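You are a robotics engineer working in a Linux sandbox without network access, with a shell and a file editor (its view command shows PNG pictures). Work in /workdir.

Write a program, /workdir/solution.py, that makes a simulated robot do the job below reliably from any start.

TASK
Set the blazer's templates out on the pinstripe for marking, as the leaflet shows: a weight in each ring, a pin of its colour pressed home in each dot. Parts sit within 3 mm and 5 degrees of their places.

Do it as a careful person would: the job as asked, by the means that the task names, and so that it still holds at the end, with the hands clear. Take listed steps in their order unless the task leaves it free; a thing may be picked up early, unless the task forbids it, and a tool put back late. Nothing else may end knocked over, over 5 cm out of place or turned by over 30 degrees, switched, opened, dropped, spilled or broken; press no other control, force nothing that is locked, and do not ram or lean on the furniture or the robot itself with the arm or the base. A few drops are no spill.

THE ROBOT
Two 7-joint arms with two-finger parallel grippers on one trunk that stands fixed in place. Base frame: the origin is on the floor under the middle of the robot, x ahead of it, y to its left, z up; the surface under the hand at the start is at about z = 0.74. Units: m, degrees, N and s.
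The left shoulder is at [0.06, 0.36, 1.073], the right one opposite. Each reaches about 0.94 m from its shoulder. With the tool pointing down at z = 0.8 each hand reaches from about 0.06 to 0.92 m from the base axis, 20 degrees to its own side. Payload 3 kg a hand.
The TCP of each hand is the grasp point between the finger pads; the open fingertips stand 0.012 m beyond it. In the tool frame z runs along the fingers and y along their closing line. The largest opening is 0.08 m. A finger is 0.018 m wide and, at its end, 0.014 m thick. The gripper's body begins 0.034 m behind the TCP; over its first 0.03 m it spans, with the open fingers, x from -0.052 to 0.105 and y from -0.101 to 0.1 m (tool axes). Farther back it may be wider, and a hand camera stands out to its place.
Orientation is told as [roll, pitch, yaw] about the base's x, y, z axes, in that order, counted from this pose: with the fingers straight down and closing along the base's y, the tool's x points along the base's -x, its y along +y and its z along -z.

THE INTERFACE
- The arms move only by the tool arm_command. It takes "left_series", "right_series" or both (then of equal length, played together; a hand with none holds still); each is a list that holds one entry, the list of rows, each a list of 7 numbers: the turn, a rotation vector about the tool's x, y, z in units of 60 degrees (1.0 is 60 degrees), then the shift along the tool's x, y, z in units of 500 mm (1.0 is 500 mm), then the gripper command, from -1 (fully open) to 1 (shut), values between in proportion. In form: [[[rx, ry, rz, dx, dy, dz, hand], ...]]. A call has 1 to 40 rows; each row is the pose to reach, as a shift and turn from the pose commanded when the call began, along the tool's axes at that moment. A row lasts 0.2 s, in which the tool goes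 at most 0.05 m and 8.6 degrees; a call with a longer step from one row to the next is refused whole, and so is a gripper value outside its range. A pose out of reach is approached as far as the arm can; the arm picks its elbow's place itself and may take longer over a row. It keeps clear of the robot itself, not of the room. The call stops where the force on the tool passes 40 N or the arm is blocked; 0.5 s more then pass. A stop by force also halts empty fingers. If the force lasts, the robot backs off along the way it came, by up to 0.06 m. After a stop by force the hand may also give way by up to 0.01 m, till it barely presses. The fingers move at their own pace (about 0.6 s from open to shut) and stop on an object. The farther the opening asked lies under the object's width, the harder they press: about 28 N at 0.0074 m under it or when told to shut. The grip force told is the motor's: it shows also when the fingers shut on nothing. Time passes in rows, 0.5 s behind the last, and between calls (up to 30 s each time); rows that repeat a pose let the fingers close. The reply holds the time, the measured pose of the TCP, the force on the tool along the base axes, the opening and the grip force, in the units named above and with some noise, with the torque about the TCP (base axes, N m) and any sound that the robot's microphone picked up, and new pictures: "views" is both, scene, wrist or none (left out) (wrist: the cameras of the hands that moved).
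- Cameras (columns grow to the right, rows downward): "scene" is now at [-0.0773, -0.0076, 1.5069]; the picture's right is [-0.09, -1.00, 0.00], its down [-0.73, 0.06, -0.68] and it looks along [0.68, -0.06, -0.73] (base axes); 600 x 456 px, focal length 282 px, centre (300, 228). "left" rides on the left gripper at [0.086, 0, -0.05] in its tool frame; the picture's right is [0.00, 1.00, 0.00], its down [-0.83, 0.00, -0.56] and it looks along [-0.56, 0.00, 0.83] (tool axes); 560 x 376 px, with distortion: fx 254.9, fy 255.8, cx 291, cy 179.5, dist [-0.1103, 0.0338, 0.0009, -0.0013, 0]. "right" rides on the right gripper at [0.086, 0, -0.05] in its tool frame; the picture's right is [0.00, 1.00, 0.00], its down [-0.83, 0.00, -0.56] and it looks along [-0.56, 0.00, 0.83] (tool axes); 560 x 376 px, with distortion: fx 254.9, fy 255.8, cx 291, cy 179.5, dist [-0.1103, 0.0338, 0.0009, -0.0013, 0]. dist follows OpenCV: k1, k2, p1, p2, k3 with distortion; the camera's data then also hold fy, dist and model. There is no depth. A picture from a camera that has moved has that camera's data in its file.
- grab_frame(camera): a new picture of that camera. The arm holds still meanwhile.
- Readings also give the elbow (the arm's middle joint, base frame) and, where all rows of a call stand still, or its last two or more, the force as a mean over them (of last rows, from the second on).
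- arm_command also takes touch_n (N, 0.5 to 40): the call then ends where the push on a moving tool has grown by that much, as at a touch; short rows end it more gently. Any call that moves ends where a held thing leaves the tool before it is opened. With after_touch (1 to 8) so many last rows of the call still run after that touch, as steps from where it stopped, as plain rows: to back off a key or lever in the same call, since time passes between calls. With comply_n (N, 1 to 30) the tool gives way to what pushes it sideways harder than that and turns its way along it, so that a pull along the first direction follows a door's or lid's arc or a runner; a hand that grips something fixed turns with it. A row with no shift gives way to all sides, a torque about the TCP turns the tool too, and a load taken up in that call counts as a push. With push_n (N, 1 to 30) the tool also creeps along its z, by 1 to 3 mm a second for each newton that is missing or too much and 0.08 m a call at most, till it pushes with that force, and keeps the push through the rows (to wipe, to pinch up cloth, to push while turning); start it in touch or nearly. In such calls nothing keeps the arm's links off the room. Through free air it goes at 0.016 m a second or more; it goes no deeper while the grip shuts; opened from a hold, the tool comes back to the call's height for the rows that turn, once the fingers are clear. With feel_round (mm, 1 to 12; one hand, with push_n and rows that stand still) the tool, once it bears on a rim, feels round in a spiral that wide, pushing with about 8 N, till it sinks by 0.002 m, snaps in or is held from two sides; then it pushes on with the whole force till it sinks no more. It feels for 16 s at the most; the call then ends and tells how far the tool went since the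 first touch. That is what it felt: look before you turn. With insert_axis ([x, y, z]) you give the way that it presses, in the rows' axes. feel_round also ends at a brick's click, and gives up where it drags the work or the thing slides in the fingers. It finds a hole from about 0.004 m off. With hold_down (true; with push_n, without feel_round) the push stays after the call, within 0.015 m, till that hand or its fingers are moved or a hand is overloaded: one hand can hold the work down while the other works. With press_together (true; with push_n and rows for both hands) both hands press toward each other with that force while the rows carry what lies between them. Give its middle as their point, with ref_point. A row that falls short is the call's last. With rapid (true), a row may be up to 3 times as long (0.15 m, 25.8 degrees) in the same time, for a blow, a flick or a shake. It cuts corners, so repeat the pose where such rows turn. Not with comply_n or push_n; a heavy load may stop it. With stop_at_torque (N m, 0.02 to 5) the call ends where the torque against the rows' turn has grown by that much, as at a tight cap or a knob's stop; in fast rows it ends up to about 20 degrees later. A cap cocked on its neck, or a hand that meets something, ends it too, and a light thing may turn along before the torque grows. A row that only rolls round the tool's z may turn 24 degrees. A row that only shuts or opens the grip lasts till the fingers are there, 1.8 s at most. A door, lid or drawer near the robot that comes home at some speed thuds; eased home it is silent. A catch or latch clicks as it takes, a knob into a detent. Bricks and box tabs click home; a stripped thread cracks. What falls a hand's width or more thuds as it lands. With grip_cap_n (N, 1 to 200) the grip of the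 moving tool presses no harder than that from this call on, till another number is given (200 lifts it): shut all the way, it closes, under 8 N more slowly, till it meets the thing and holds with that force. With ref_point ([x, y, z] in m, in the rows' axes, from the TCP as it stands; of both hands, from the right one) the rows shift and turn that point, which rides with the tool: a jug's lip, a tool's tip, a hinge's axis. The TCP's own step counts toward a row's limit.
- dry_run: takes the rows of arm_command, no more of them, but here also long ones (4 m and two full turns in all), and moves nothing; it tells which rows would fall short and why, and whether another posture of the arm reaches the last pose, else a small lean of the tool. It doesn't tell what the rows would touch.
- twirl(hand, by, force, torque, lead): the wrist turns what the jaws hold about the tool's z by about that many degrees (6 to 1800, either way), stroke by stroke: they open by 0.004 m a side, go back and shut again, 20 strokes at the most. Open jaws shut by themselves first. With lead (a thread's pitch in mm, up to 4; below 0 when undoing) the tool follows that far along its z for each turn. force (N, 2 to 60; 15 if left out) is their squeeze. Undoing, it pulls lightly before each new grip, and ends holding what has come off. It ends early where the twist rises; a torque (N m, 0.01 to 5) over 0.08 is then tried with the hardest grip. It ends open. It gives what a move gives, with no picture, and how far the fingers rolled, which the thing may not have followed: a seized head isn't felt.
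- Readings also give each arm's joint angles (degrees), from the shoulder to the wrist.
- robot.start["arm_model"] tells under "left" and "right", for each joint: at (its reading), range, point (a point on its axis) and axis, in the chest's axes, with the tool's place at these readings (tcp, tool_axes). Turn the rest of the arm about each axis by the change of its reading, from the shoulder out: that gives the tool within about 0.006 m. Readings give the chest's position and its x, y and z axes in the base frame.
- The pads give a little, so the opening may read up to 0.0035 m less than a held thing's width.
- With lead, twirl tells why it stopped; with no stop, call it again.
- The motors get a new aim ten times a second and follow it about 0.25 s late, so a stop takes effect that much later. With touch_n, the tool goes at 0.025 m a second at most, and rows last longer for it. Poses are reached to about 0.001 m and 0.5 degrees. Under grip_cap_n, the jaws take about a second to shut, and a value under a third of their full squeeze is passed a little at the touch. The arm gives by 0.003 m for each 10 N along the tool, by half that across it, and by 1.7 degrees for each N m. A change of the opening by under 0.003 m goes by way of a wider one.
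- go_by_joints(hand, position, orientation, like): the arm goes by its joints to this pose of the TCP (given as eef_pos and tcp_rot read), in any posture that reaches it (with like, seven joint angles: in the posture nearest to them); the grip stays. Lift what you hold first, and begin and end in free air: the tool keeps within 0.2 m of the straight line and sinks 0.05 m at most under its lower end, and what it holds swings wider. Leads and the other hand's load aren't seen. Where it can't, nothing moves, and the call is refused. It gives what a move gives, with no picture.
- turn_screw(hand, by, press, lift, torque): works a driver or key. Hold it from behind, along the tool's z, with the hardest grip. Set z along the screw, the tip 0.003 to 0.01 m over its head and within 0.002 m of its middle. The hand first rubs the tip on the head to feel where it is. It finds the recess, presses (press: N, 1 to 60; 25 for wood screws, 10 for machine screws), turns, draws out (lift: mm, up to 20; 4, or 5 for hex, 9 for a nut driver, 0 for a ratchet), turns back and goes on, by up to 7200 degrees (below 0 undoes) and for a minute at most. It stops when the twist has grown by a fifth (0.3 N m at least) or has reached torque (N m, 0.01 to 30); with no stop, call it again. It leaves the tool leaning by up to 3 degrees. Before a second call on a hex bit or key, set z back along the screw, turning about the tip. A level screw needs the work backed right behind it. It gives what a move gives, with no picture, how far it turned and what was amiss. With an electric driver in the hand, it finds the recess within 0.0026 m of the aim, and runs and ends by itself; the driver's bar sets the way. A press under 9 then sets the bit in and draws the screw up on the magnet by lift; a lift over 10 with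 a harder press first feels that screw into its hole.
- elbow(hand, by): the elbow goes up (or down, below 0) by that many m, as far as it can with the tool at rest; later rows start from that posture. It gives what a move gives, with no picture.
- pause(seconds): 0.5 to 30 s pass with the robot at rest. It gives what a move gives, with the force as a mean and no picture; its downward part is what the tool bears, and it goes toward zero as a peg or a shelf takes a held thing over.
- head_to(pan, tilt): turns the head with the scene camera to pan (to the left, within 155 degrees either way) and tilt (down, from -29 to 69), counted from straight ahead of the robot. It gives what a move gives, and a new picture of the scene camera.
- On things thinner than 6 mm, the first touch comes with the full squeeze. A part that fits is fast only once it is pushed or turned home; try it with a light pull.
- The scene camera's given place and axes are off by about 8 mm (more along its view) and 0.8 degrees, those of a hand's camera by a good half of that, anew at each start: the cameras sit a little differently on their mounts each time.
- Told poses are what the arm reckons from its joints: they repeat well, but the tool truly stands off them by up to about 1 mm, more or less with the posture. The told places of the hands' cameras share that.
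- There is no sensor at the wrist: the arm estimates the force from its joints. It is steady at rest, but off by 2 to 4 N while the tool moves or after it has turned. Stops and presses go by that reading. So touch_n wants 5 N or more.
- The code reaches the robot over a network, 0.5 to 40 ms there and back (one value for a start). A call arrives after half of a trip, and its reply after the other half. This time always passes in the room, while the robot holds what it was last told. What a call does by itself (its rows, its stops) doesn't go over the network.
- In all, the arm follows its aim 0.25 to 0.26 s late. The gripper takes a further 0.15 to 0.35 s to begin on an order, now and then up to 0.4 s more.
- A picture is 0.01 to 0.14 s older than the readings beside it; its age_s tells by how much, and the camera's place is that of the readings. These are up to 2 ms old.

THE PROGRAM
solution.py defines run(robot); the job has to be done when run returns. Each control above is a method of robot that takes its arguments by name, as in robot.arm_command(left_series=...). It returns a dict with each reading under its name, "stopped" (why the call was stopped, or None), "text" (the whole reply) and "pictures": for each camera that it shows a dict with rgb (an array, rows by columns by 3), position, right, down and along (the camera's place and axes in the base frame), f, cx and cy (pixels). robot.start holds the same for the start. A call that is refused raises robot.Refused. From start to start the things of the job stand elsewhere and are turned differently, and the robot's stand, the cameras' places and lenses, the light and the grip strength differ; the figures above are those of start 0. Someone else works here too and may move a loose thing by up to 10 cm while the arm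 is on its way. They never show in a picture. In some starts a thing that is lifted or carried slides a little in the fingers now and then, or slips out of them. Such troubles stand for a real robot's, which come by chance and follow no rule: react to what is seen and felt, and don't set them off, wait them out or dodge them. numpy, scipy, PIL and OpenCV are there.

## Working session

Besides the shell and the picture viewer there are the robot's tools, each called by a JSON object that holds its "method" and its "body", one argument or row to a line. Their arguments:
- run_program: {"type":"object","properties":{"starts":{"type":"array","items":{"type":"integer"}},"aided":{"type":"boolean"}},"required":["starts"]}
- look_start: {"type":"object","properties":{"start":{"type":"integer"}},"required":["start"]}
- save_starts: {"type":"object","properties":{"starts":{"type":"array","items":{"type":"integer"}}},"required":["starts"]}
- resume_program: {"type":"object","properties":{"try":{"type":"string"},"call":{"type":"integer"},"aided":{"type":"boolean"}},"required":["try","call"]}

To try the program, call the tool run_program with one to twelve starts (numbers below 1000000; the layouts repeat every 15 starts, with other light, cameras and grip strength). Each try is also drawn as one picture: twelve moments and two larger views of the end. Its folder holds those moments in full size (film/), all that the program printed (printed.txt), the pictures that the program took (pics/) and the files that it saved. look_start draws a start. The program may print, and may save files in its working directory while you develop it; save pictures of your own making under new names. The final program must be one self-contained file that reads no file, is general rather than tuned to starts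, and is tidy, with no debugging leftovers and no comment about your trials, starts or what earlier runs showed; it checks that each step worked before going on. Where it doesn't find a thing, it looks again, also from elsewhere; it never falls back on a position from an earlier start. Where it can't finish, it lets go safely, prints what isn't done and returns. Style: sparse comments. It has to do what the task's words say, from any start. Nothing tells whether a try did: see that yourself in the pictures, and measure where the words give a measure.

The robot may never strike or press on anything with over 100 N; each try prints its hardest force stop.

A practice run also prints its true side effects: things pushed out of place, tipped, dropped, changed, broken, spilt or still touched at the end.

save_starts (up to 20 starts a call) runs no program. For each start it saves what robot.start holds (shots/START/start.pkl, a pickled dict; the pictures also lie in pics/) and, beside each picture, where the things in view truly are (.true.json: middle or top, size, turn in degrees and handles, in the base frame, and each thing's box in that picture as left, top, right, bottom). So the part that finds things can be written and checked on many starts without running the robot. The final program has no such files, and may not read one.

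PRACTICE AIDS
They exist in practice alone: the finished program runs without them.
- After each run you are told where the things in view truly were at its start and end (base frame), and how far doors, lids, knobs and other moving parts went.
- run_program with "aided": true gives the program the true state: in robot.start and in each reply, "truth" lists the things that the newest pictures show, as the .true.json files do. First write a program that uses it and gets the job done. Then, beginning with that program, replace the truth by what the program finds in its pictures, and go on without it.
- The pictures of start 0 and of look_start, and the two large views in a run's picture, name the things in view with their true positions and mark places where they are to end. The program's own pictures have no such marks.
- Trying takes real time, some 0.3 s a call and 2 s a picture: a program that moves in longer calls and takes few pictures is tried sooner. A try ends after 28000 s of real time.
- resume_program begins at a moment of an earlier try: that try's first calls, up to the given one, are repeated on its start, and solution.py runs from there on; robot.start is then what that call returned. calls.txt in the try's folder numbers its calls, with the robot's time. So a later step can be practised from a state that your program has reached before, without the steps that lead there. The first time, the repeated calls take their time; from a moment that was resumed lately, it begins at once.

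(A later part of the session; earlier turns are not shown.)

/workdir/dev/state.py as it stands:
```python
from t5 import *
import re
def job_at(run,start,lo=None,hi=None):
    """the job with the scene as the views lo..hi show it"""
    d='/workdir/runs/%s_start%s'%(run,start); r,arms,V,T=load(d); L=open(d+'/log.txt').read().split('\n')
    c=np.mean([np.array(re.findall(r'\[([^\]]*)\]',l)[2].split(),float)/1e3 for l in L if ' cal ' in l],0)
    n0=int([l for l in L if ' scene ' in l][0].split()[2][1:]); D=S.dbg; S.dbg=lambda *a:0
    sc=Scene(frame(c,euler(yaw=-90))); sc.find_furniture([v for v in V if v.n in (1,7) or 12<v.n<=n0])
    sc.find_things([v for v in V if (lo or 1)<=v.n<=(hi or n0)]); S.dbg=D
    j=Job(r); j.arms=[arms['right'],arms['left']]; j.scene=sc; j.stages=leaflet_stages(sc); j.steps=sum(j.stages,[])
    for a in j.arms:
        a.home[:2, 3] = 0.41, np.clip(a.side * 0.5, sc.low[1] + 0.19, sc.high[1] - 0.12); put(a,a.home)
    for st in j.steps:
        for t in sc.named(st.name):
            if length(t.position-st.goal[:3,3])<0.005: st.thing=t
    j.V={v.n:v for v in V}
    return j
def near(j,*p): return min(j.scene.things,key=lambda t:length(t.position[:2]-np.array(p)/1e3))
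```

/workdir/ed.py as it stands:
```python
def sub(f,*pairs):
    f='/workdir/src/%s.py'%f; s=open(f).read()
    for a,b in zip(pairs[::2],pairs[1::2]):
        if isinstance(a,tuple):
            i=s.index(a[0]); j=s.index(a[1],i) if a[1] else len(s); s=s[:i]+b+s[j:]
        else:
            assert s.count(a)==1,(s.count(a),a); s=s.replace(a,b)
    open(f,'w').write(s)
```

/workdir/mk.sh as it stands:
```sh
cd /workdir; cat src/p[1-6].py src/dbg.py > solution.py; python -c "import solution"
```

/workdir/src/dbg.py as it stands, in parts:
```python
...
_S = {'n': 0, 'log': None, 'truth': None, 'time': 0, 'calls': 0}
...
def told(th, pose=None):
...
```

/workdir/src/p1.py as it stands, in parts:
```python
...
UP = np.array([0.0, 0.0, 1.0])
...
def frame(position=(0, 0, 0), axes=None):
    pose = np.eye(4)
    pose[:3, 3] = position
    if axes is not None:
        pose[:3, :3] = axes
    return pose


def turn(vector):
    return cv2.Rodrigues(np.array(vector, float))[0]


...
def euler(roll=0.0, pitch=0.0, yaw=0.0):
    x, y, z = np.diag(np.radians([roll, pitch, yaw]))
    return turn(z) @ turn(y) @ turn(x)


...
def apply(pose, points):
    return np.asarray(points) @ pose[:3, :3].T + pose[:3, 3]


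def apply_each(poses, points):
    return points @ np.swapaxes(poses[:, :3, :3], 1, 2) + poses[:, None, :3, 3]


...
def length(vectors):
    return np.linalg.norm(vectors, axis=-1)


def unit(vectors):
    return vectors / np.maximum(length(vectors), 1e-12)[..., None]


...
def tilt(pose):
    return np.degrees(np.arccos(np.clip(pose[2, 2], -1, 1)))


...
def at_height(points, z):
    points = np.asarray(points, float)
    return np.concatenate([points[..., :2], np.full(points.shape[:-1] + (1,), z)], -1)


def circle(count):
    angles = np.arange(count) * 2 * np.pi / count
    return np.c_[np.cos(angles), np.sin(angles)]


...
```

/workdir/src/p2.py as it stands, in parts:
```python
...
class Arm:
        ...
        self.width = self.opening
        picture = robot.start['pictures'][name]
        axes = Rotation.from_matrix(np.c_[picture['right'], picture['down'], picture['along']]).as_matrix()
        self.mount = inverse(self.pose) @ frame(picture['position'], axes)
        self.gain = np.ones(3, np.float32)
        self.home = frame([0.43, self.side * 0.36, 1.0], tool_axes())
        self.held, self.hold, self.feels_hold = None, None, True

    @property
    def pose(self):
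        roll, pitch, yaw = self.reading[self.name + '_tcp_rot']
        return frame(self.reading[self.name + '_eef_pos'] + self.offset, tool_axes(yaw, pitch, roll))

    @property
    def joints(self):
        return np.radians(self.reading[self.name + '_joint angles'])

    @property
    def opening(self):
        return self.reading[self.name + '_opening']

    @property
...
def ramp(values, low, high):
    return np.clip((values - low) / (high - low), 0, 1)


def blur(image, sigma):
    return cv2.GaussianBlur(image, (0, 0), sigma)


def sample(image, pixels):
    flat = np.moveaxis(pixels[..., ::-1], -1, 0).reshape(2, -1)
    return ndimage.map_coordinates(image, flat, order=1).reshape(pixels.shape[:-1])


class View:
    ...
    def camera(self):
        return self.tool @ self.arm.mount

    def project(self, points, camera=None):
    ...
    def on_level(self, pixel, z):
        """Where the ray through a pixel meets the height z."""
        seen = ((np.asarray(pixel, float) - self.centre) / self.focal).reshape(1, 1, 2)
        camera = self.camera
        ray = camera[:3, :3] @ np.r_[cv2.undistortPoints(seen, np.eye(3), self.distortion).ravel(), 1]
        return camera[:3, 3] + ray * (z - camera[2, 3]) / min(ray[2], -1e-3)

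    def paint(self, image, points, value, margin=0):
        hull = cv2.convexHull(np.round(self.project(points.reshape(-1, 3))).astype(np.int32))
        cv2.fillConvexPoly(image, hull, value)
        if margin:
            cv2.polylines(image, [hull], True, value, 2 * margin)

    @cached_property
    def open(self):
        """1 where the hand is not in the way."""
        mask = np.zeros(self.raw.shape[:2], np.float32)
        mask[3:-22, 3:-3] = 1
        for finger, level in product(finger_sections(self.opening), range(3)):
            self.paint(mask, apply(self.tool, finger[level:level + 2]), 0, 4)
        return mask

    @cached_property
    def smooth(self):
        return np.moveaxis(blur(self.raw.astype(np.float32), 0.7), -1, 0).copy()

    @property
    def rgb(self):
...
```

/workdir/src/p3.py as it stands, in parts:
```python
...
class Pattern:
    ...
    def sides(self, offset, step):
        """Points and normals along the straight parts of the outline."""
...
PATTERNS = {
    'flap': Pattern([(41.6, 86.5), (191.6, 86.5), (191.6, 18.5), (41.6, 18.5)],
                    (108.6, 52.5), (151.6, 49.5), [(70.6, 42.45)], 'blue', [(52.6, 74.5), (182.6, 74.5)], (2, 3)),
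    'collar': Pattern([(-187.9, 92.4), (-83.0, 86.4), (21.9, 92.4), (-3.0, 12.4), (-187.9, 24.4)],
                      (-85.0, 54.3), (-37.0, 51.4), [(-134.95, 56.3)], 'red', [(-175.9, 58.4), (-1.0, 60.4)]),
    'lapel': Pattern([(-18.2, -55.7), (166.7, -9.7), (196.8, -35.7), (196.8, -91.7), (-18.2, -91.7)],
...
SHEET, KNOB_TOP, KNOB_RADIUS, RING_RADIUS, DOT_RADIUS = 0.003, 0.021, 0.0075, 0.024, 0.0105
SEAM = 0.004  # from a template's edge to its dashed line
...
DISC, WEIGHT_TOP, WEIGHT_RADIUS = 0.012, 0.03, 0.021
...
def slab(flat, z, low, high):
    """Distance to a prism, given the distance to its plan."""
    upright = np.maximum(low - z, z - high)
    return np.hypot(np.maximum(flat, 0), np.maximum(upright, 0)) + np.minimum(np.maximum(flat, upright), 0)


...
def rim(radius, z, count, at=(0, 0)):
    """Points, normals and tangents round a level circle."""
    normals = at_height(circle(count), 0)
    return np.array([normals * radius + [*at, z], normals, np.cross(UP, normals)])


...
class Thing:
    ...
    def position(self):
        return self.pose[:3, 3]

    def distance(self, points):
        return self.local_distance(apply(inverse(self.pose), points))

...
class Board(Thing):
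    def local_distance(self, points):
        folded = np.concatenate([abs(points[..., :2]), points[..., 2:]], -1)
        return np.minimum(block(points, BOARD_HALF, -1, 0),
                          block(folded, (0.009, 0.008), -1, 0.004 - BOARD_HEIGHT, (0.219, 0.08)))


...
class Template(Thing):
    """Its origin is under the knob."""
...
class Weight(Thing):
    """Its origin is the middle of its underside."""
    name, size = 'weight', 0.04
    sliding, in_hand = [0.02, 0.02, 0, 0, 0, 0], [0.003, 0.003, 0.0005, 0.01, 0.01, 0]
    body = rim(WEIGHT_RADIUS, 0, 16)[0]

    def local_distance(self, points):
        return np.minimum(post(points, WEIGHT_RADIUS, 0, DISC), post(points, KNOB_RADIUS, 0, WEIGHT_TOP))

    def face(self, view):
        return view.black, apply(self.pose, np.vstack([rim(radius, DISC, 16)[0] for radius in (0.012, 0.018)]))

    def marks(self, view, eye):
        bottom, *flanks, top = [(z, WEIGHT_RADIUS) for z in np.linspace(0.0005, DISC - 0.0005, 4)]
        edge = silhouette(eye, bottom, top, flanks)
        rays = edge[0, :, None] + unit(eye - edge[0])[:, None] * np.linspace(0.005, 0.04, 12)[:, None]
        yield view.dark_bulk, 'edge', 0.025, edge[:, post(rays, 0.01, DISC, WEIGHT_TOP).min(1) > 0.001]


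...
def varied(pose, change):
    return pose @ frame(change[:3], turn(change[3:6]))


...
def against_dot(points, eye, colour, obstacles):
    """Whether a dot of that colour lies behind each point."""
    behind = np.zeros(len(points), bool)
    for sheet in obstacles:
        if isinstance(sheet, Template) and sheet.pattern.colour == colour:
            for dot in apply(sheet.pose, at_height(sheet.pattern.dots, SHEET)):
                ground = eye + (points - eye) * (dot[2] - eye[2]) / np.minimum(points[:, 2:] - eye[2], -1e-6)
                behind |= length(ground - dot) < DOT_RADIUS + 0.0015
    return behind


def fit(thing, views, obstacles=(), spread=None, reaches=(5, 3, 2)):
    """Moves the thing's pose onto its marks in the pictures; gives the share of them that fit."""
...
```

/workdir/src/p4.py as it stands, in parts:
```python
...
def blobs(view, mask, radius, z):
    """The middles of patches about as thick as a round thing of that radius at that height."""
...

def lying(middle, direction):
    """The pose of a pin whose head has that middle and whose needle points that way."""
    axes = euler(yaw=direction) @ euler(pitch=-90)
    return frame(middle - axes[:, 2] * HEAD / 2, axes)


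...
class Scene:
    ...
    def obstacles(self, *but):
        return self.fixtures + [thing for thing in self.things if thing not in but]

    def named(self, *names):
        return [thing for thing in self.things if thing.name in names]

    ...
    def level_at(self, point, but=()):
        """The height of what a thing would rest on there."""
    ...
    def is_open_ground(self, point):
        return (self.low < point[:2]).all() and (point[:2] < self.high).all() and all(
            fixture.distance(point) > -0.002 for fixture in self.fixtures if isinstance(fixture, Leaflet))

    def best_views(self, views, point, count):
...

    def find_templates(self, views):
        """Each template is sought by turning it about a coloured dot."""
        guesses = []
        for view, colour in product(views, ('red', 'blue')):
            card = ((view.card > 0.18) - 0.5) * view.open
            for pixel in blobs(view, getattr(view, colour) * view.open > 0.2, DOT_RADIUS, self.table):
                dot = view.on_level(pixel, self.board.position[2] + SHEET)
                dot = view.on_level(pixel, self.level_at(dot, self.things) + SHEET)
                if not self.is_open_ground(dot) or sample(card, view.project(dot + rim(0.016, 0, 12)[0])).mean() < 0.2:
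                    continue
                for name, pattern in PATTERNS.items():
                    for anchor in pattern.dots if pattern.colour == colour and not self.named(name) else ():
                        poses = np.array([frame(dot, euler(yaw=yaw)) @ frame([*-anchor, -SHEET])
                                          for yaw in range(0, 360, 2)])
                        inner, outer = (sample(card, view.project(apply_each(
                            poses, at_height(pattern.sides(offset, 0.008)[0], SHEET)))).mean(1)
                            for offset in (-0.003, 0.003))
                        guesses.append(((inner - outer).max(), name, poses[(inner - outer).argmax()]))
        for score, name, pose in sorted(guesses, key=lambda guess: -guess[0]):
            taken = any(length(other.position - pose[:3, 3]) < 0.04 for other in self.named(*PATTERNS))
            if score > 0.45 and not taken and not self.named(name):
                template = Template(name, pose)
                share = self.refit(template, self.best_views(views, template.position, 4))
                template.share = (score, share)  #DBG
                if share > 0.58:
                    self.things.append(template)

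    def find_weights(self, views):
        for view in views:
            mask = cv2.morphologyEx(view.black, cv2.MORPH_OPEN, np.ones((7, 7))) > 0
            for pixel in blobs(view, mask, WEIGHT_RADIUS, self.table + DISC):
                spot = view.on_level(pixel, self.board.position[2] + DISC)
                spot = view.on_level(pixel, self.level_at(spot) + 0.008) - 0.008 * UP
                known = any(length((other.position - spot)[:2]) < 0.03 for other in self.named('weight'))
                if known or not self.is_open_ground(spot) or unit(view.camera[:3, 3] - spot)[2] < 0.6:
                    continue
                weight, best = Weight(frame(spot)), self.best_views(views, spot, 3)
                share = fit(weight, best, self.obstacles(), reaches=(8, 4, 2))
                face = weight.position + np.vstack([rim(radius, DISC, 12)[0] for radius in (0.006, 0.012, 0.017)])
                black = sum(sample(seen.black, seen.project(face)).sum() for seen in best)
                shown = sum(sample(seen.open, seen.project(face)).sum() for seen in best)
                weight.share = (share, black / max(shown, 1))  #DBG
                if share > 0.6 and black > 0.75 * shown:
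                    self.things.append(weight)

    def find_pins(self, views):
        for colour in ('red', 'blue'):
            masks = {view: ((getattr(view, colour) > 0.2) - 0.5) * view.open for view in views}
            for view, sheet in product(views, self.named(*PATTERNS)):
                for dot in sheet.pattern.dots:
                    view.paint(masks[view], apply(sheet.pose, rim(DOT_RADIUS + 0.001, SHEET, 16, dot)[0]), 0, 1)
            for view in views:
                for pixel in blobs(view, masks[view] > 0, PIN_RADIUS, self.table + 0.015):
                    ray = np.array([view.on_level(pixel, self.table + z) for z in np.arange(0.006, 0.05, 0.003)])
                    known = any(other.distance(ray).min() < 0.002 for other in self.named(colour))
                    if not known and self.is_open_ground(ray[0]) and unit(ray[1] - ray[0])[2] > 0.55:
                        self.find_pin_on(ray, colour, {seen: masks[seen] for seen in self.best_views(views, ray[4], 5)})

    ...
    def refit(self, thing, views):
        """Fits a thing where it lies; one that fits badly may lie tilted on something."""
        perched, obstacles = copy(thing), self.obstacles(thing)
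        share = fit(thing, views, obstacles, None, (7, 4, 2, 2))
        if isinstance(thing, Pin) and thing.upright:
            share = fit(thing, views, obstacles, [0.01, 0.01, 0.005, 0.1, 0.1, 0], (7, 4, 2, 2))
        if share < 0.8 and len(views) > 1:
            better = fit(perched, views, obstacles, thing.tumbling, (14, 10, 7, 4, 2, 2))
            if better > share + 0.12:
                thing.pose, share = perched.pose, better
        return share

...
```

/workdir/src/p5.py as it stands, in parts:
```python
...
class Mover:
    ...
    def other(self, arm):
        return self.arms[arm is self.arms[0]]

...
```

```bash
cd /workdir && cp -r src src_bak018 && python - <<'E'
from ed import sub
sub('p2', '''    @cached_property
    def table(self):''', '''    @cached_property
    def print(self):
        """The thin printed lines alone."""
        return blur(ramp(self.dark - self.dark_bulk, 0.03, 0.2), 1.8) * self.open

    @cached_property
    def table(self):''')
sub('p4', ('    def find_templates(self, views):', '    def find_weights'), '''    def line_of_sight(self, view, pixel, low, high, step):
        return np.array([view.on_level(pixel, self.table + z) for z in np.arange(low, high, step)])

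    def find_dots(self, views, colour):
        """The places of the coloured dots that have card round them."""
        masks = {view: blur((getattr(view, colour) > 0.2) * view.open, 1) for view in views}
        dots = []
        for view in views:
            for pixel in blobs(view, masks[view] > 0.5, DOT_RADIUS, self.table):
                ray = self.line_of_sight(view, pixel, SHEET, 0.065, 0.001)
                around = sample((view.card > 0.18) * view.open, view.project(ray[15] + rim(0.016, 0, 12)[0])).mean()
                if around > 0.7 and self.is_open_ground(ray[15]) and all(length(ray - dot).min() > 0.008 for dot in dots):
                    near = {seen: masks[seen] for seen in [view] + self.best_views(views, ray[15], 4)}
                    scores = likeness([frame(point) for point in ray], rim(0.009, 0, 16)[0], near)
                    resting = [abs(point[2] - SHEET - self.level_at(point, self.things)) < 0.0006 for point in ray]
                    dots.append(ray[(scores + 0.08 * np.array(resting)).argmax()])
        return dots

    def find_templates(self, views):
        """Each template is sought by turning and tilting it about a coloured dot."""
        turns = np.array([frame(axes=slope @ euler(yaw=yaw)) for slope in slopes(7, 28) for yaw in range(0, 360, 3)])
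        guesses = []
        for colour in ('red', 'blue'):
            for dot in self.find_dots(views, colour):
                near = self.best_views(views, dot, 3)
                card = {view: ((view.card > 0.18) - 0.5) * view.open for view in near}
                lines = {view: view.print for view in near}
                for name, pattern in PATTERNS.items():
                    for anchor in pattern.dots if near and pattern.colour == colour and not self.named(name) else ():
                        poses = frame(dot) @ turns @ frame([*-anchor, -SHEET])
                        inner, outer = (at_height(pattern.sides(by, 0.012)[0], SHEET) for by in (-SEAM, 0.003))
                        parts = [likeness(poses, inner, card), likeness(poses, outer, card), likeness(poses, inner, lines), likeness(poses, rim(RING_RADIUS, SHEET, 20, pattern.ring)[0], lines)]
                        scores = parts[0] - 0.5 * parts[1] + 0.5 * parts[2] + parts[3] - 0.1 * length(poses[:, :2, 2])
                        guesses.append((scores.max(), dot, Template(name, poses[scores.argmax()])))
                        guesses[-1][2].parts = np.array(parts)[:, scores.argmax()]  #DBG
        for score, dot, template in sorted(guesses, key=lambda guess: -guess[0]):
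            taken = any(length(other.dots - dot).min() < 0.008 for other in self.named(*PATTERNS))
            if _S.get('v'): print('   guess %.2f' % score, template.parts, (dot * 1e3).round(), template.name, told(template))  #DBG
            if score > 0.5 and not taken and not self.named(template.name):
                share = self.refit(template, self.best_views(views, template.position, 4))
                template.share = (score, share)  #DBG
                if _S.get('v'): print('      -> %.2f' % share, told(template))  #DBG
                if share > 0.58:
                    self.things.append(template)

''', '''def lying(middle, direction):''', '''def likeness(poses, points, images):
    """For each pose, the mean of the views' images at the points that it carries."""
    placed = apply_each(np.asarray(poses), points)
    return np.mean([sample(image, view.project(placed)).mean(1) for view, image in images.items()], 0)


def slopes(step, steepest):
    """Tilts in all directions, about so many degrees apart."""
    return [np.eye(3)] + [turn([*way * np.radians(angle), 0]) for angle in range(step, steepest + 1, step)
                          for way in circle(min(6 * angle // step, 14))]


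def lying(middle, direction):''')
sub('p3', '''    def local_distance(self, points):
        return np.minimum(slab(beyond''', '''    @property
    def dots(self):
        return apply(self.pose, at_height(self.pattern.dots, SHEET))

    def local_distance(self, points):
        return np.minimum(slab(beyond''', "for dot in apply(sheet.pose, at_height(sheet.pattern.dots, SHEET)):", "for dot in sheet.dots:")
E
sh mk.sh; cat > dev/t14.py <<'E'
from state import *
import time
C=[(39,49,58),(41,48,57),(46,33,42),(49,34,43),(49,80,89)]
for k in map(int,sys.argv[1:]) if sys.argv[1:] else range(len(C)):
    s,lo,hi=C[k]; j=job_at('018',s,1,1); sc=j.scene; sc.things=[]
    V=[j.V[n] for n in range(lo,hi+1)]; S._S['truth']=sum([v.truth for v in V],[]); S._S['v']=1
    print('==',C[k]); t=time.time(); sc.find_templates(V); print(round(time.time()-t,1),'s'); S._S['v']=0
E
cd dev; grep -n "scene\|SETBACK" ../runs/018_start46/log.txt | cut -c1-90 | head; grep -n "scene\|SETBACK" ../runs/018_start49/log.txt | cut -c1-90 | head -20;  python t14.py
```

```text
8:   77 c45 v20 scene 13 12 lap[ 503 -265] fla[558 442] col[613 304] cuf[ 500 -445] wei[77
12:   90 c50 v21 SETBACK Setback: the flap is no longer where it was.
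14:  133 c76 v31 scene 13 12 lap[ 503 -265] fla[498 431] col[613 303] cuf[ 500 -445] wei[7
19:  158 c88 v32 SETBACK (chaos) collar [648. 214. 816.]
20:  160 c89 v32 SETBACK Setback: the left arm was stopped: dropped.
21:  202 c115 v42 scene 13 12 lap[ 502 -265] fla[499 431] cuf[ 500 -446] wei[757 286] wei[
30:  244 c139 v46 SETBACK Setback: nothing was found for the collar template.
31:  289 c166 v56 scene 13 12 fla[662 -92] lap[ 502 -265] cuf[ 500 -446] wei[770  23] wei[
33:  289 c166 v56 SETBACK Setback: nothing was found for the collar template.
34:  333 c192 v66 scene 12 12 fla[662 -92] lap[ 503 -266] cuf[ 500 -446] wei[770  24] wei[
8:   76 c45 v20 scene 13 12 fla[652 306] lap[ 607 -414] col[718 179] cuf[ 557 -581] wei[ 7
34:  241 c140 v33 SETBACK (chaos) lapel [ 595. -352.  816.]
35:  243 c141 v33 SETBACK Setback: the right arm was stopped: dropped.
37:  286 c167 v43 scene 14 12 fla[ 662 -243] col[664 -50] cuf[ 557 -581] wei[ 758 -123] we
46:  331 c191 v47 SETBACK Setback: nothing was found for the lapel template.
48:  373 c217 v57 scene 13 12 fla[ 662 -243] col[664 -50] cuf[558 -29] wei[ 758 -123] wei[
50:  373 c217 v57 SETBACK Setback: nothing was found for the lapel template.
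52:  426 c244 v67 scene 13 12 fla[ 662 -243] col[664 -50] cuf[558 -29] lap[ 602 -385] wei[
56:  435 c248 v68 SETBACK Setback: the lapel is no longer where it was.
57:  480 c274 v78 scene 13 12 fla[ 662 -243] col[664 -50] cuf[558 -29] lap[ 634 -441] wei[
62:  504 c286 v79 SETBACK (chaos) lapel [ 586. -293.  816.]
63:  506 c287 v79 SETBACK Setback: the right arm was stopped: dropped.
64:  548 c313 v89 scene 14 12 fla[ 662 -243] col[664 -50] cuf[558 -29] wei[ 758 -123] wei[
== (39, 49, 58)
   guess 1.20 [ 0.5  -0.49  0.06  0.43] [666.  99. 762.] collar @[662  47 769] t0 ERR [-0.4 -1.7  1. ] y0 t0
      -> 0.84 @[662  48 769] t0 ERR [-0.3 -1.3  1.2] y-0 t0
   guess 1.07 [ 0.44 -0.44  0.11  0.35] [ 653. -106.  762.] flap @[ 663 -152  769] t0 ERR [-0.3 -1.1  1. ] y0 t0
      -> 0.86 @[ 662 -152  769] t0 ERR [-0.6 -0.8  1.2] y0 t0
   guess 0.83 [ 0.42 -0.19  0.07  0.29] [ 541. -120.  782.] cuff @[541 -74 786] t7 ERR [ 1.2 -0.7  1.3] y-1 t8
      -> 0.88 @[540 -73 786] t7 ERR [ 0.4 -0.4  0.9] y-1 t8
   guess 0.62 [ 0.07 -0.38  0.19  0.28] [ 653. -106.  762.] cuff @[ 661 -152  767] t7 ERR [120.7 -78.8 -17.8] y-169 t8
   guess 0.58 [0.4  0.01 0.09 0.16] [ 541. -120.  782.] flap @[537 -73 788] t14 ERR [-126.5   77.8   20.2] y171 t0
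   guess 0.47 [ 0.29 -0.01  0.07  0.16] [666.  99. 762.] lapel @[676  71 770] t14 ERR [117.5 195.2   2.4] y-11 t0
   guess 0.43 [0.34 0.06 0.07 0.09] [666.  99. 762.] lapel @[673  31 766] t7 ERR [114.5 155.2  -2.2] y-9 t0
3.5 s
== (41, 48, 57)
   guess 1.09 [ 0.42 -0.41  0.05  0.43] [666. 151. 761.] collar @[662  99 769] t0 ERR [ 0.7 -0.1  0.6] y0 t0
      -> 0.79 @[662  98 768] t0 ERR [ 0.6 -0.5  0.4] y-0 t0
   guess 0.74 [ 0.43 -0.3   0.04  0.15] [652. -55. 761.] flap @[ 662 -101  769] t0 ERR [-0.8 -0.2  0.6] y0 t0
      -> 0.67 @[ 662 -101  768] t0 ERR [-0.7  0.1 -0. ] y0 t0
   guess 0.69 [0.49 0.03 0.07 0.22] [ 562. -190.  785.] cuff @[ 590 -226  776] t21 ERR [ 0.7  0.8 -1. ] y-0 t20
      -> 0.81 @[ 589 -227  776] t20 ERR [ 0.4  0.3 -0.5] y-0 t20
   guess 0.59 [0.4  0.01 0.1  0.17] [ 562. -190.  785.] flap @[ 592 -227  781] t14 ERR [ -71.4 -125.8   13.2] y27 t0
   guess 0.45 [ 0.31 -0.04  0.09  0.09] [666. 151. 761.] lapel @[674 121 768] t7 ERR [101.  320.4  -0.2] y41 t13
   guess 0.42 [0.34 0.09 0.12 0.11] [ 590. -177.  761.] collar @[ 637 -162  743] t28 ERR [ -23.6 -261.1  -24.7] y112 t0
   guess 0.42 [0.31 0.16 0.08 0.17] [666. 151. 761.] lapel @[671  83 752] t14 ERR [ 97.6 282.1 -16.1] y41 t13
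   guess 0.40 [0.26 0.09 0.1  0.14] [ 590. -177.  761.] lapel @[ 574 -203  765] t7 ERR [ 0.9 -4.2 -2.7] y-7 t13
   guess 0.39 [ 0.24 -0.01  0.09  0.12] [ 590. -177.  761.] lapel @[ 621 -116  770] t14 ERR [48.3 82.9  1.6] y-169 t13
   guess 0.38 [ 0.16 -0.22  0.07  0.1 ] [652. -55. 761.] cuff @[ 657 -102  764] t14 ERR [ 68.4 125.5 -12.8] y-28 t20
   guess 0.38 [0.24 0.08 0.08 0.15] [ 614. -144.  772.] lapel @[ 666 -101  785] t7 ERR [92.9 98.  16.9] y167 t13
   guess 0.32 [ 0.18 -0.01  0.07  0.11] [ 614. -144.  772.] lapel @[ 622 -114  778] t14 ERR [49.  85.   9.8] y-168 t13
   guess 0.29 [0.22 0.02 0.1  0.08] [ 614. -144.  772.] collar @[ 645 -104  759] t28 ERR [ -15.7 -202.7   -8.7] y144 t0
5.5 s
== (46, 33, 42)
   guess 1.10 [ 0.5  -0.41  0.05  0.37] [ 538. -277.  743.] lapel @[ 508 -278  751] t0 ERR [-0.3  1.1  0.6] y-1 t0
      -> 0.79 @[ 508 -278  751] t0 ERR [-0.2  1.   1.2] y0 t0
   guess 1.09 [ 0.5  -0.46  0.07  0.32] [531. 453. 743.] flap @[491 429 751] t0 ERR [-1.3  1.4  0.6] y-1 t0
      -> 0.86 @[491 429 751] t0 ERR [-0.9  0.7  1. ] y-0 t0
   guess 1.05 [ 0.5  -0.4   0.06  0.33] [ 575. -290.  743.] lapel @[ 508 -277  751] t0 ERR [-0.   1.9  0.6] y-1 t0
   guess 1.04 [ 0.47 -0.45  0.15  0.28] [ 458. -447.  743.] cuff @[ 504 -445  750] t7 ERR [-0.3  1.2  0.4] y1 t0
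      -> 0.69 @[ 504 -445  750] t7 ERR [ 0.   1.4 -0.5] y1 t0
   guess 0.72 [ 0.44 -0.07  0.18  0.16] [ 458. -447.  743.] flap @[ 503 -439  755] t7 ERR [  11.1 -867.     5. ] y158 t0
   guess 0.70 [ 0.16 -0.39  0.25  0.22] [531. 453. 743.] cuff @[491 431 751] t0 ERR [-13.  876.9   0.6] y-152 t0
   guess 0.57 [ 0.31 -0.22  0.1   0.1 ] [596. 270. 755.] collar @[641 244 766] t7 ERR [-0.   1.  -2.1] y1 t15
      -> 0.63 @[640 239 766] t7 ERR [-1.3 -3.5 -1.5] y1 t15
   guess 0.54 [ 0.07 -0.36  0.32  0.13] [ 575. -290.  743.] lapel @[ 544 -291  751] t0 ERR [ 36.5 -12.2   0.6] y-1 t0
   guess 0.52 [ 0.21 -0.23  0.21  0.12] [ 538. -277.  743.] collar @[ 488 -260  742] t14 ERR [-152.7 -502.7  -25.8] y-168 t15
   guess 0.45 [ 0.32 -0.04  0.14  0.09] [596. 270. 755.] lapel @[662 266 735] t28 ERR [154.  545.2 -14.9] y-173 t0
   guess 0.39 [ 0.14 -0.    0.11  0.24] [ 538. -277.  743.] lapel @[ 474 -273  719] t28 ERR [-33.9   5.6 -31.2] y5 t0
   guess 0.39 [ 0.27 -0.05  0.14  0.07] [596. 270. 755.] lapel @[627 276 749] t28 ERR [118.6 555.   -1.3] y-173 t0
   guess 0.39 [ 0.06 -0.27  0.23  0.1 ] [ 575. -290.  743.] collar @[ 526 -275  755] t14 ERR [-115.2 -518.   -13.4] y-167 t15
4.7 s
== (49, 34, 43)
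   guess 1.09 [ 0.46 -0.46  0.05  0.37] [666.  -0. 761.] collar @[662 -52 768] t0 ERR [-0.1 -0.3  0.4] y0 t0
      -> 0.83 @[662 -52 768] t0 ERR [-0.4 -0.3 -0.2] y-0 t0
   guess 1.08 [ 0.46 -0.44  0.07  0.36] [ 652. -206.  761.] flap @[ 662 -252  768] t0 ERR [-0.2 -0.8  0.4] y0 t0
      -> 0.85 @[ 662 -251  768] t0 ERR [ 0.1 -0.4  0.4] y0 t0
   guess 0.81 [ 0.38 -0.37  0.15  0.19] [ 526. -609.  743.] cuff @[ 558 -577  752] t7 ERR [-1.9  1.3  1.9] y2 t0
      -> 0.72 @[ 558 -577  752] t7 ERR [-2.1  1.5  1.6] y2 t0
   guess 0.75 [ 0.38 -0.19  0.06  0.26] [ 636. -372.  758.] lapel @[ 613 -393  762] t7 ERR [-0.3  0.2  0.7] y1 t8
      -> 0.74 @[ 613 -392  761] t6 ERR [-0.2  0.7  0.5] y0 t8
   guess 0.74 [ 0.38 -0.19  0.06  0.25] [ 673. -361.  762.] lapel @[ 613 -393  761] t7 ERR [-0.2 -0.3 -0. ] y1 t8
   guess 0.61 [ 0.11 -0.34  0.16  0.27] [ 652. -206.  761.] cuff @[ 660 -251  766] t7 ERR [ 99.8 326.5  16.5] y-121 t0
   guess 0.53 [0.39 0.05 0.18 0.07] [ 526. -609.  743.] flap @[ 557 -574  750] t0 ERR [-104.9 -323.1  -17.6] y126 t0
   guess 0.46 [ 0.31 -0.08  0.09  0.08] [666.  -0. 761.] lapel @[674 -30 768] t7 ERR [ 61.3 363.1   6.5] y67 t8
   guess 0.43 [ 0.22 -0.14  0.16  0.09] [ 673. -361.  762.] lapel @[ 648 -380  763] t14 ERR [35.3 13.2  2.4] y-2 t8
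   guess 0.39 [0.32 0.13 0.07 0.13] [666.  -0. 761.] lapel @[674 -68 755] t21 ERR [ 61.1 324.8  -5.9] y72 t8
   guess 0.39 [ 0.26 -0.05  0.15  0.07] [ 636. -372.  758.] collar @[ 587 -390  752] t21 ERR [ -75.  -338.   -16.4] y-68 t0
   guess 0.38 [ 0.18 -0.03  0.11  0.15] [ 636. -372.  758.] lapel @[ 643 -304  764] t14 ERR [30.5 88.7  2.8] y-121 t8
   guess 0.32 [ 0.11 -0.12  0.23  0.06] [ 673. -361.  762.] collar @[ 624 -380  765] t14 ERR [ -37.8 -327.7   -3.1] y-67 t0
5.5 s
== (49, 80, 89)
   guess 1.17 [ 0.48 -0.47  0.1   0.4 ] [562. -71. 761.] cuff @[558 -25 768] t0 ERR [ 0.1 -0.4  0.4] y0 t0
      -> 0.92 @[558 -25 768] t0 ERR [-0.2 -0.2  0.5] y-0 t0
   guess 1.05 [ 0.43 -0.42  0.05  0.38] [665.  -0. 761.] collar @[661 -52 768] t0 ERR [-0.7 -0.3  0.4] y0 t0
      -> 0.80 @[661 -52 768] t0 ERR [-0.6 -0.2  0.3] y-0 t0
   guess 0.80 [ 0.37 -0.22  0.14  0.27] [562. -71. 761.] flap @[553 -25 770] t7 ERR [-108.5  225.6    2.3] y177 t0
   guess 0.79 [ 0.43 -0.36  0.07  0.14] [ 652. -206.  761.] flap @[ 662 -252  768] t0 ERR [ 0.3 -0.6  0.4] y0 t0
      -> 0.59 @[ 662 -252  768] t0 ERR [ 0.1 -0.6  0.3] y0 t0
   guess 0.54 [0.41 0.03 0.09 0.12] [ 643. -267.  778.] lapel @[ 620 -331  769] t14 ERR [ 2.3 -0.5 -3.1] y3 t12
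      -> 0.49 @[ 617 -330  770] t14 ERR [-0.6  0.7 -2.3] y1 t12
   guess 0.47 [0.26 0.04 0.1  0.2 ] [ 652. -206.  761.] cuff @[ 648 -252  764] t14 ERR [  89.7 -227.    -4.2] y167 t0
   guess 0.45 [ 0.25 -0.    0.17  0.14] [ 643. -267.  778.] lapel @[ 638 -298  778] t14 ERR [20.3 32.5  5.9] y-1 t12
   guess 0.44 [ 0.3  -0.05  0.07  0.1 ] [665.  -0. 761.] lapel @[675 -29 769] t7 ERR [ 57.2 302.1  -2.9] y27 t12
   guess 0.42 [0.33 0.01 0.06 0.09] [ 623. -300.  771.] lapel @[ 619 -331  771] t14 ERR [ 0.6 -0.2 -0.6] y3 t12
   guess 0.42 [0.2  0.06 0.07 0.24] [ 623. -300.  771.] lapel @[ 689 -285  766] t14 ERR [71.2 46.4 -5.9] y127 t12
   guess 0.42 [0.31 0.11 0.08 0.16] [665.  -0. 761.] lapel @[673 -68 755] t21 ERR [ 55.5 262.8 -16.9] y32 t12
   guess 0.41 [ 0.27 -0.03  0.13  0.08] [ 643. -267.  778.] collar @[ 615 -311  780] t14 ERR [ -47.5 -259.5   11.7] y-31 t0
   guess 0.30 [ 0.18 -0.01  0.09  0.11] [ 623. -300.  771.] collar @[ 642 -252  761] t21 ERR [ -19.7 -200.3   -7.4] y161 t0
6.0 s
```

```bash
cd /workdir && python - <<'E'
from ed import sub
sub('p2', 'def print(self):', 'def printed(self):')
sub('p4', ('    def find_templates(self, views):', '    def find_pins'), '''    def sunk(self, points):
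        """How deep each point lies in the table or the board."""
        return np.maximum(self.table - points[..., 2], -self.board.distance(points))

    def guess_template(self, name, anchor, dot, views):
        """Turns and tilts a template about one of its dots till it covers the most card and print."""
        card = {view: ((view.card > 0.18) - 0.5) * view.open for view in views}
        printed = {view: view.printed for view in views}
        pattern = PATTERNS[name]
        seam, beside = (at_height(pattern.sides(by, 0.012)[0] - anchor, 0) for by in (-SEAM, 0.003))
        ring = rim(RING_RADIUS, 0, 20, pattern.ring - anchor)[0]

        def score(poses):
            sunk = self.sunk(apply_each(poses, seam)).max(1)
            return (likeness(poses, seam, card) - likeness(poses, beside, card) / 2 + likeness(poses, ring, printed)
                    + likeness(poses, seam, printed) / 2 - 8 * sunk.clip(0))

        turns = np.array([frame(axes=euler(yaw=yaw)) for yaw in range(0, 360, 4)])
        level = search(frame(dot) @ turns, score, [0, 0, 0, 0, 0, 0.02])
        tilted = search(np.vstack([frame(dot, slope) @ turns for slope in slopes(8, 32)]), score, [0.001] * 3 + [0.05] * 3)
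        value, pose = tilted if tilted[0] > level[0] + 0.1 else level
        return value, Template(name, pose @ frame([*-anchor, -SHEET]))

    def find_templates(self, views):
        guesses = []
        for colour in {pattern.colour for name, pattern in PATTERNS.items() if not self.named(name)}:
            for dot, (name, pattern) in product(self.find_dots(views, colour), PATTERNS.items()):
                near = self.best_views(views, dot, 3)
                if near and pattern.colour == colour and not self.named(name):
                    guesses += [(*self.guess_template(name, anchor, dot, near), dot) for anchor in pattern.dots]
        for score, template, dot in sorted(guesses, key=lambda guess: -guess[0]):
            taken = any(length(other.dots - dot).min() < 0.008 for other in self.named(*PATTERNS))
            if _S.get('v') and not taken and not self.named(template.name): print('   guess %.2f' % score, (dot * 1e3).round(), template.name, told(template))  #DBG
            if score > 0.4 and not taken and not self.named(template.name):
                share = self.refit(template, self.best_views(views, template.position, 4))
                template.share = (score, share)  #DBG
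                if _S.get('v'): print('      -> %.2f' % share, told(template))  #DBG
                if share > 0.5:
                    self.things.append(template)

    def find_weights(self, views):
        for view in views:
            mask = cv2.morphologyEx(view.black, cv2.MORPH_OPEN, np.ones((7, 7))) > 0
            for pixel in blobs(view, mask, WEIGHT_RADIUS, self.table + DISC):
                spot = view.on_level(pixel, self.board.position[2] + DISC)
                spot = view.on_level(pixel, self.level_at(spot) + 0.008) - 0.008 * UP
                known = any(length((other.position - spot)[:2]) < 0.03 for other in self.named('weight'))
                if known or not self.is_open_ground(spot) or unit(view.camera[:3, 3] - spot)[2] < 0.6:
                    continue
                near = self.best_views(views, spot, 3)
                if near and not self.add_weight(frame(spot), near):
                    black = {seen: blur((seen.black - 0.5) * seen.open, 1) for seen in near}
                    poses = [frame(point, slope) @ frame(-0.008 * UP) for slope in slopes(15, 60)
                             for point in self.line_of_sight(view, pixel, 0.008, 0.05, 0.003)]
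                    score, pose = search(poses, lambda tried: likeness(tried, Weight.hull, black), [0.003] * 3 + [0.15] * 3)
                    if _S.get('v'): print('   search %.2f' % score, told(Weight(pose)))  #DBG
                    self.add_weight(pose, near)

    def add_weight(self, pose, views):
        """Tells whether the pictures bear out a weight near that pose."""
        weight = Weight(pose)
        share = fit(weight, views, self.obstacles(), weight.tumbling if weight.tilted else None, (8, 4, 2))
        face = apply(weight.pose, np.vstack([rim(radius, DISC, 12)[0] for radius in (0.006, 0.012, 0.017)]))
        black, shown = (sum(sample(getattr(view, image), view.project(face)).sum() for view in views)
                        for image in ('black', 'open'))
        weight.share = (share, black / max(shown, 1))  #DBG
        if _S.get('v'): print('      -> ', np.array(weight.share), told(weight))  #DBG
        new = all(length(other.position - weight.position) > 0.02 for other in self.named('weight'))
        if new and share > 0.6 and black > 0.75 * shown:
            self.things.append(weight)
        return weight in self.things

''', '''def slopes(step''', '''def search(poses, score, spread):
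    """The best score and pose among these poses and random changes of the best one."""
    chance, poses = np.random.default_rng(0), np.asarray(poses)
    for size in (1, 0.7, 0.4, 0.2):
        best = poses[score(poses).argmax()]
        poses = np.array([best] + [varied(best, change) for change in chance.normal(0, size, (120, 6)) * spread])
    scores = score(poses)
    return scores.max(), poses[scores.argmax()]


def slopes(step''', '''        if isinstance(thing, Pin) and thing.upright:
            share = fit(thing, views, obstacles, [0.01, 0.01, 0.005, 0.1, 0.1, 0], (7, 4, 2, 2))
''', '''        if thing.tilted:
            share = fit(thing, views, obstacles, [0.6 * spread for spread in thing.tumbling], (7, 4, 2, 2))
''', "np.array([view.on_level(pixel, self.table + z) for z in np.arange(0.006, 0.05, 0.003)])", "self.line_of_sight(view, pixel, 0.006, 0.05, 0.003)")
sub('p3', '''    def distance(self, points):
        return self.local''', '''    @property
    def tilted(self):
        """Whether it does not simply lie flat."""
        return tilt(self.pose) > 2

    def distance(self, points):
        return self.local''', '''    body = rim(WEIGHT_RADIUS, 0, 16)[0]
''', '''    body = rim(WEIGHT_RADIUS, 0, 16)[0]
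    hull = np.vstack([body, body + DISC * UP, rim(KNOB_RADIUS, WEIGHT_TOP, 8)[0]])
''', '''    @property
    def way_out(self):''', '''    tilted = upright

    @property
    def way_out(self):''')
E
sh mk.sh; cat > dev/t15.py <<'E'
from state import *
import time
C=[(32,177,186),(55,167,176)]
for k in range(len(C)):
    s,lo,hi=C[k]; j=job_at('018',s,lo,hi); sc=j.scene; sc.things=[t for t in sc.things if t.name!='weight']
    V=[j.V[n] for n in range(lo,hi+1)]; S._S['truth']=sum([v.truth for v in V],[]); S._S['v']=1
    print('==',C[k]); t=time.time(); sc.find_weights(V); print(round(time.time()-t,1),'s'); S._S['v']=0
E
cd dev; python t14.py; python t15.py
```

```text
== (39, 49, 58)
   guess 1.20 [666.  99. 762.] collar @[662  47 769] t0 ERR [-0.3 -1.7  1. ] y0 t0
      -> 0.84 @[662  48 769] t0 ERR [-0.3 -1.3  1.2] y-0 t0
   guess 1.07 [ 653. -106.  762.] flap @[ 663 -152  769] t0 ERR [ 0.  -1.1  1. ] y0 t0
      -> 0.86 @[ 662 -152  769] t0 ERR [-0.6 -0.8  1.2] y0 t0
   guess 0.81 [ 541. -120.  782.] cuff @[541 -74 789] t0 ERR [ 1.3 -1.1  4. ] y-0 t8
      -> 0.88 @[540 -73 786] t8 ERR [ 0.4 -0.3  0.8] y-1 t8
3.9 s
== (41, 48, 57)
   guess 1.09 [666. 151. 761.] collar @[662  99 769] t0 ERR [ 0.5 -0.   0.6] y-0 t0
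      -> 0.79 @[662  98 768] t0 ERR [ 0.6 -0.5  0.4] y-0 t0
   guess 0.82 [ 562. -190.  785.] cuff @[ 589 -227  777] t20 ERR [ 0.2  0.4 -0.2] y-2 t20
      -> 0.80 @[ 589 -227  777] t20 ERR [ 0.1  0.2 -0.2] y-1 t20
   guess 0.74 [652. -55. 761.] flap @[ 662 -101  769] t0 ERR [-0.7 -0.2  0.6] y0 t0
      -> 0.67 @[ 662 -101  768] t0 ERR [-0.7  0.1 -0. ] y0 t0
   guess 0.54 [ 590. -177.  761.] lapel @[ 575 -201  764] t9 ERR [ 2.2 -1.8 -3.8] y-3 t13
      -> 0.69 @[ 573 -199  767] t13 ERR [ 0.4  0.2 -0.8] y-0 t13
7.3 s
== (46, 33, 42)
   guess 1.16 [ 575. -290.  743.] lapel @[ 508 -278  751] t0 ERR [-0.2  0.8  0.6] y-0 t0
      -> 0.79 @[ 508 -278  751] t0 ERR [-0.2  1.   1.2] y0 t0
   guess 1.12 [531. 453. 743.] flap @[491 429 751] t0 ERR [-0.8  0.7  0.6] y0 t0
      -> 0.86 @[491 429 751] t0 ERR [-0.9  0.7  1. ] y-0 t0
   guess 0.98 [ 458. -447.  743.] cuff @[ 504 -446  751] t0 ERR [-0.3  0.2  0.6] y1 t0
      -> 0.77 @[ 504 -446  751] t0 ERR [-0.1 -0.   0.7] y1 t0
   guess 0.69 [596. 270. 755.] collar @[638 242 768] t9 ERR [-2.7 -1.  -0.2] y-1 t15
      -> 0.63 @[639 240 766] t7 ERR [-1.6 -3.2 -1.7] y0 t15
5.1 s
== (49, 34, 43)
   guess 1.09 [666.  -0. 761.] collar @[662 -52 768] t0 ERR [-0.4 -0.3  0.4] y-0 t0
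      -> 0.83 @[662 -52 768] t0 ERR [-0.4 -0.3 -0.2] y-0 t0
   guess 1.08 [ 652. -206.  761.] flap @[ 662 -252  768] t0 ERR [ 0.3 -0.7  0.4] y1 t0
      -> 0.85 @[ 662 -251  768] t0 ERR [ 0.1 -0.4  0.4] y0 t0
   guess 0.82 [ 636. -372.  758.] lapel @[ 613 -392  761] t5 ERR [-0.1  0.5  0.4] y-0 t8
      -> 0.78 @[ 613 -393  761] t7 ERR [0.1 0.1 0.4] y0 t8
   guess 0.79 [ 526. -609.  743.] cuff @[ 560 -578  750] t0 ERR [ 0.1 -0.5  0.4] y-0 t0
      -> 0.81 @[ 560 -578  751] t0 ERR [ 0.2 -0.4  0.6] y0 t0
4.3 s
== (49, 80, 89)
   guess 1.17 [562. -71. 761.] cuff @[558 -25 768] t0 ERR [-0.1 -0.4  0.4] y0 t0
      -> 0.92 @[558 -25 768] t0 ERR [-0.2 -0.2  0.5] y-0 t0
   guess 1.05 [665.  -0. 761.] collar @[661 -52 768] t0 ERR [-0.8 -0.3  0.4] y-0 t0
      -> 0.80 @[661 -52 768] t0 ERR [-0.6 -0.2  0.3] y-0 t0
   guess 0.79 [ 652. -206.  761.] flap @[ 662 -252  768] t0 ERR [-0.1 -0.7  0.4] y-1 t0
      -> 0.59 @[ 662 -252  768] t0 ERR [ 0.1 -0.6  0.3] y0 t0
   guess 0.76 [ 643. -267.  778.] lapel @[ 618 -330  772] t10 ERR [-0.4  0.8 -0.1] y-0 t12
      -> 0.72 @[ 618 -331  772] t13 ERR [-0.5 -0.1 -0. ] y1 t12
4.8 s
== (32, 177, 186)
      ->  [0.74 0.98] @[ 605 -281  777] t0 ERR [-2.8  1.3  1.2] t0
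      ->  [0.79 0.96] @[711 -99 775] t0 ERR [ 0.1 -1.5 -1.1] t0
      ->  [0.45 0.87] @[ 781 -210  772] t0 ERR [-3.6 -1.6  7.4] t41
   search 0.29 @[ 784 -209  759] t53 ERR [-1.4 -0.8 -6.3] t41
      ->  [0.77 0.99] @[ 784 -209  762] t36 ERR [-0.8 -0.9 -2.6] t41
      ->  [0.   0.37] @[1012   82  754] t0 ERR [ 223.8 -101.2   -0.6] t0
   search -0.08 @[989  48 795] t59 ERR [ 201.3 -134.9   39.6] t0
      ->  [0.  0.4] @[989  48 795] t59 ERR [ 201.3 -134.9   39.6] t0
      ->  [0.   0.38] @[ 664 -271  772] t0 ERR [56.4 11.3 -3.6] t0
   search -0.15 @[ 673 -266  791] t52 ERR [65.1 16.4 15.2] t0
      ->  [0.09 0.32] @[ 676 -258  792] t52 ERR [68.4 23.8 15.8] t0
      ->  [0.91 1.  ] @[787 182 754] t0 ERR [-0.6 -1.1 -0.6] t0
0.4 s
== (55, 167, 176)
      ->  [0.65 0.99] @[665  -4 773] t0 ERR [ 2.9  0.9 -5.1] t16
      ->  [0.77 0.97] @[ 660 -138  776] t0 ERR [-0.2  0.2 -0.2] t0
      ->  [0.94 0.96] @[747 349 755] t0 ERR [-0.7 -0.4 -0.1] t0
      ->  [0.87 0.99] @[850 294 755] t0 ERR [-1.1 -0.2 -0.1] t0
0.3 s
```

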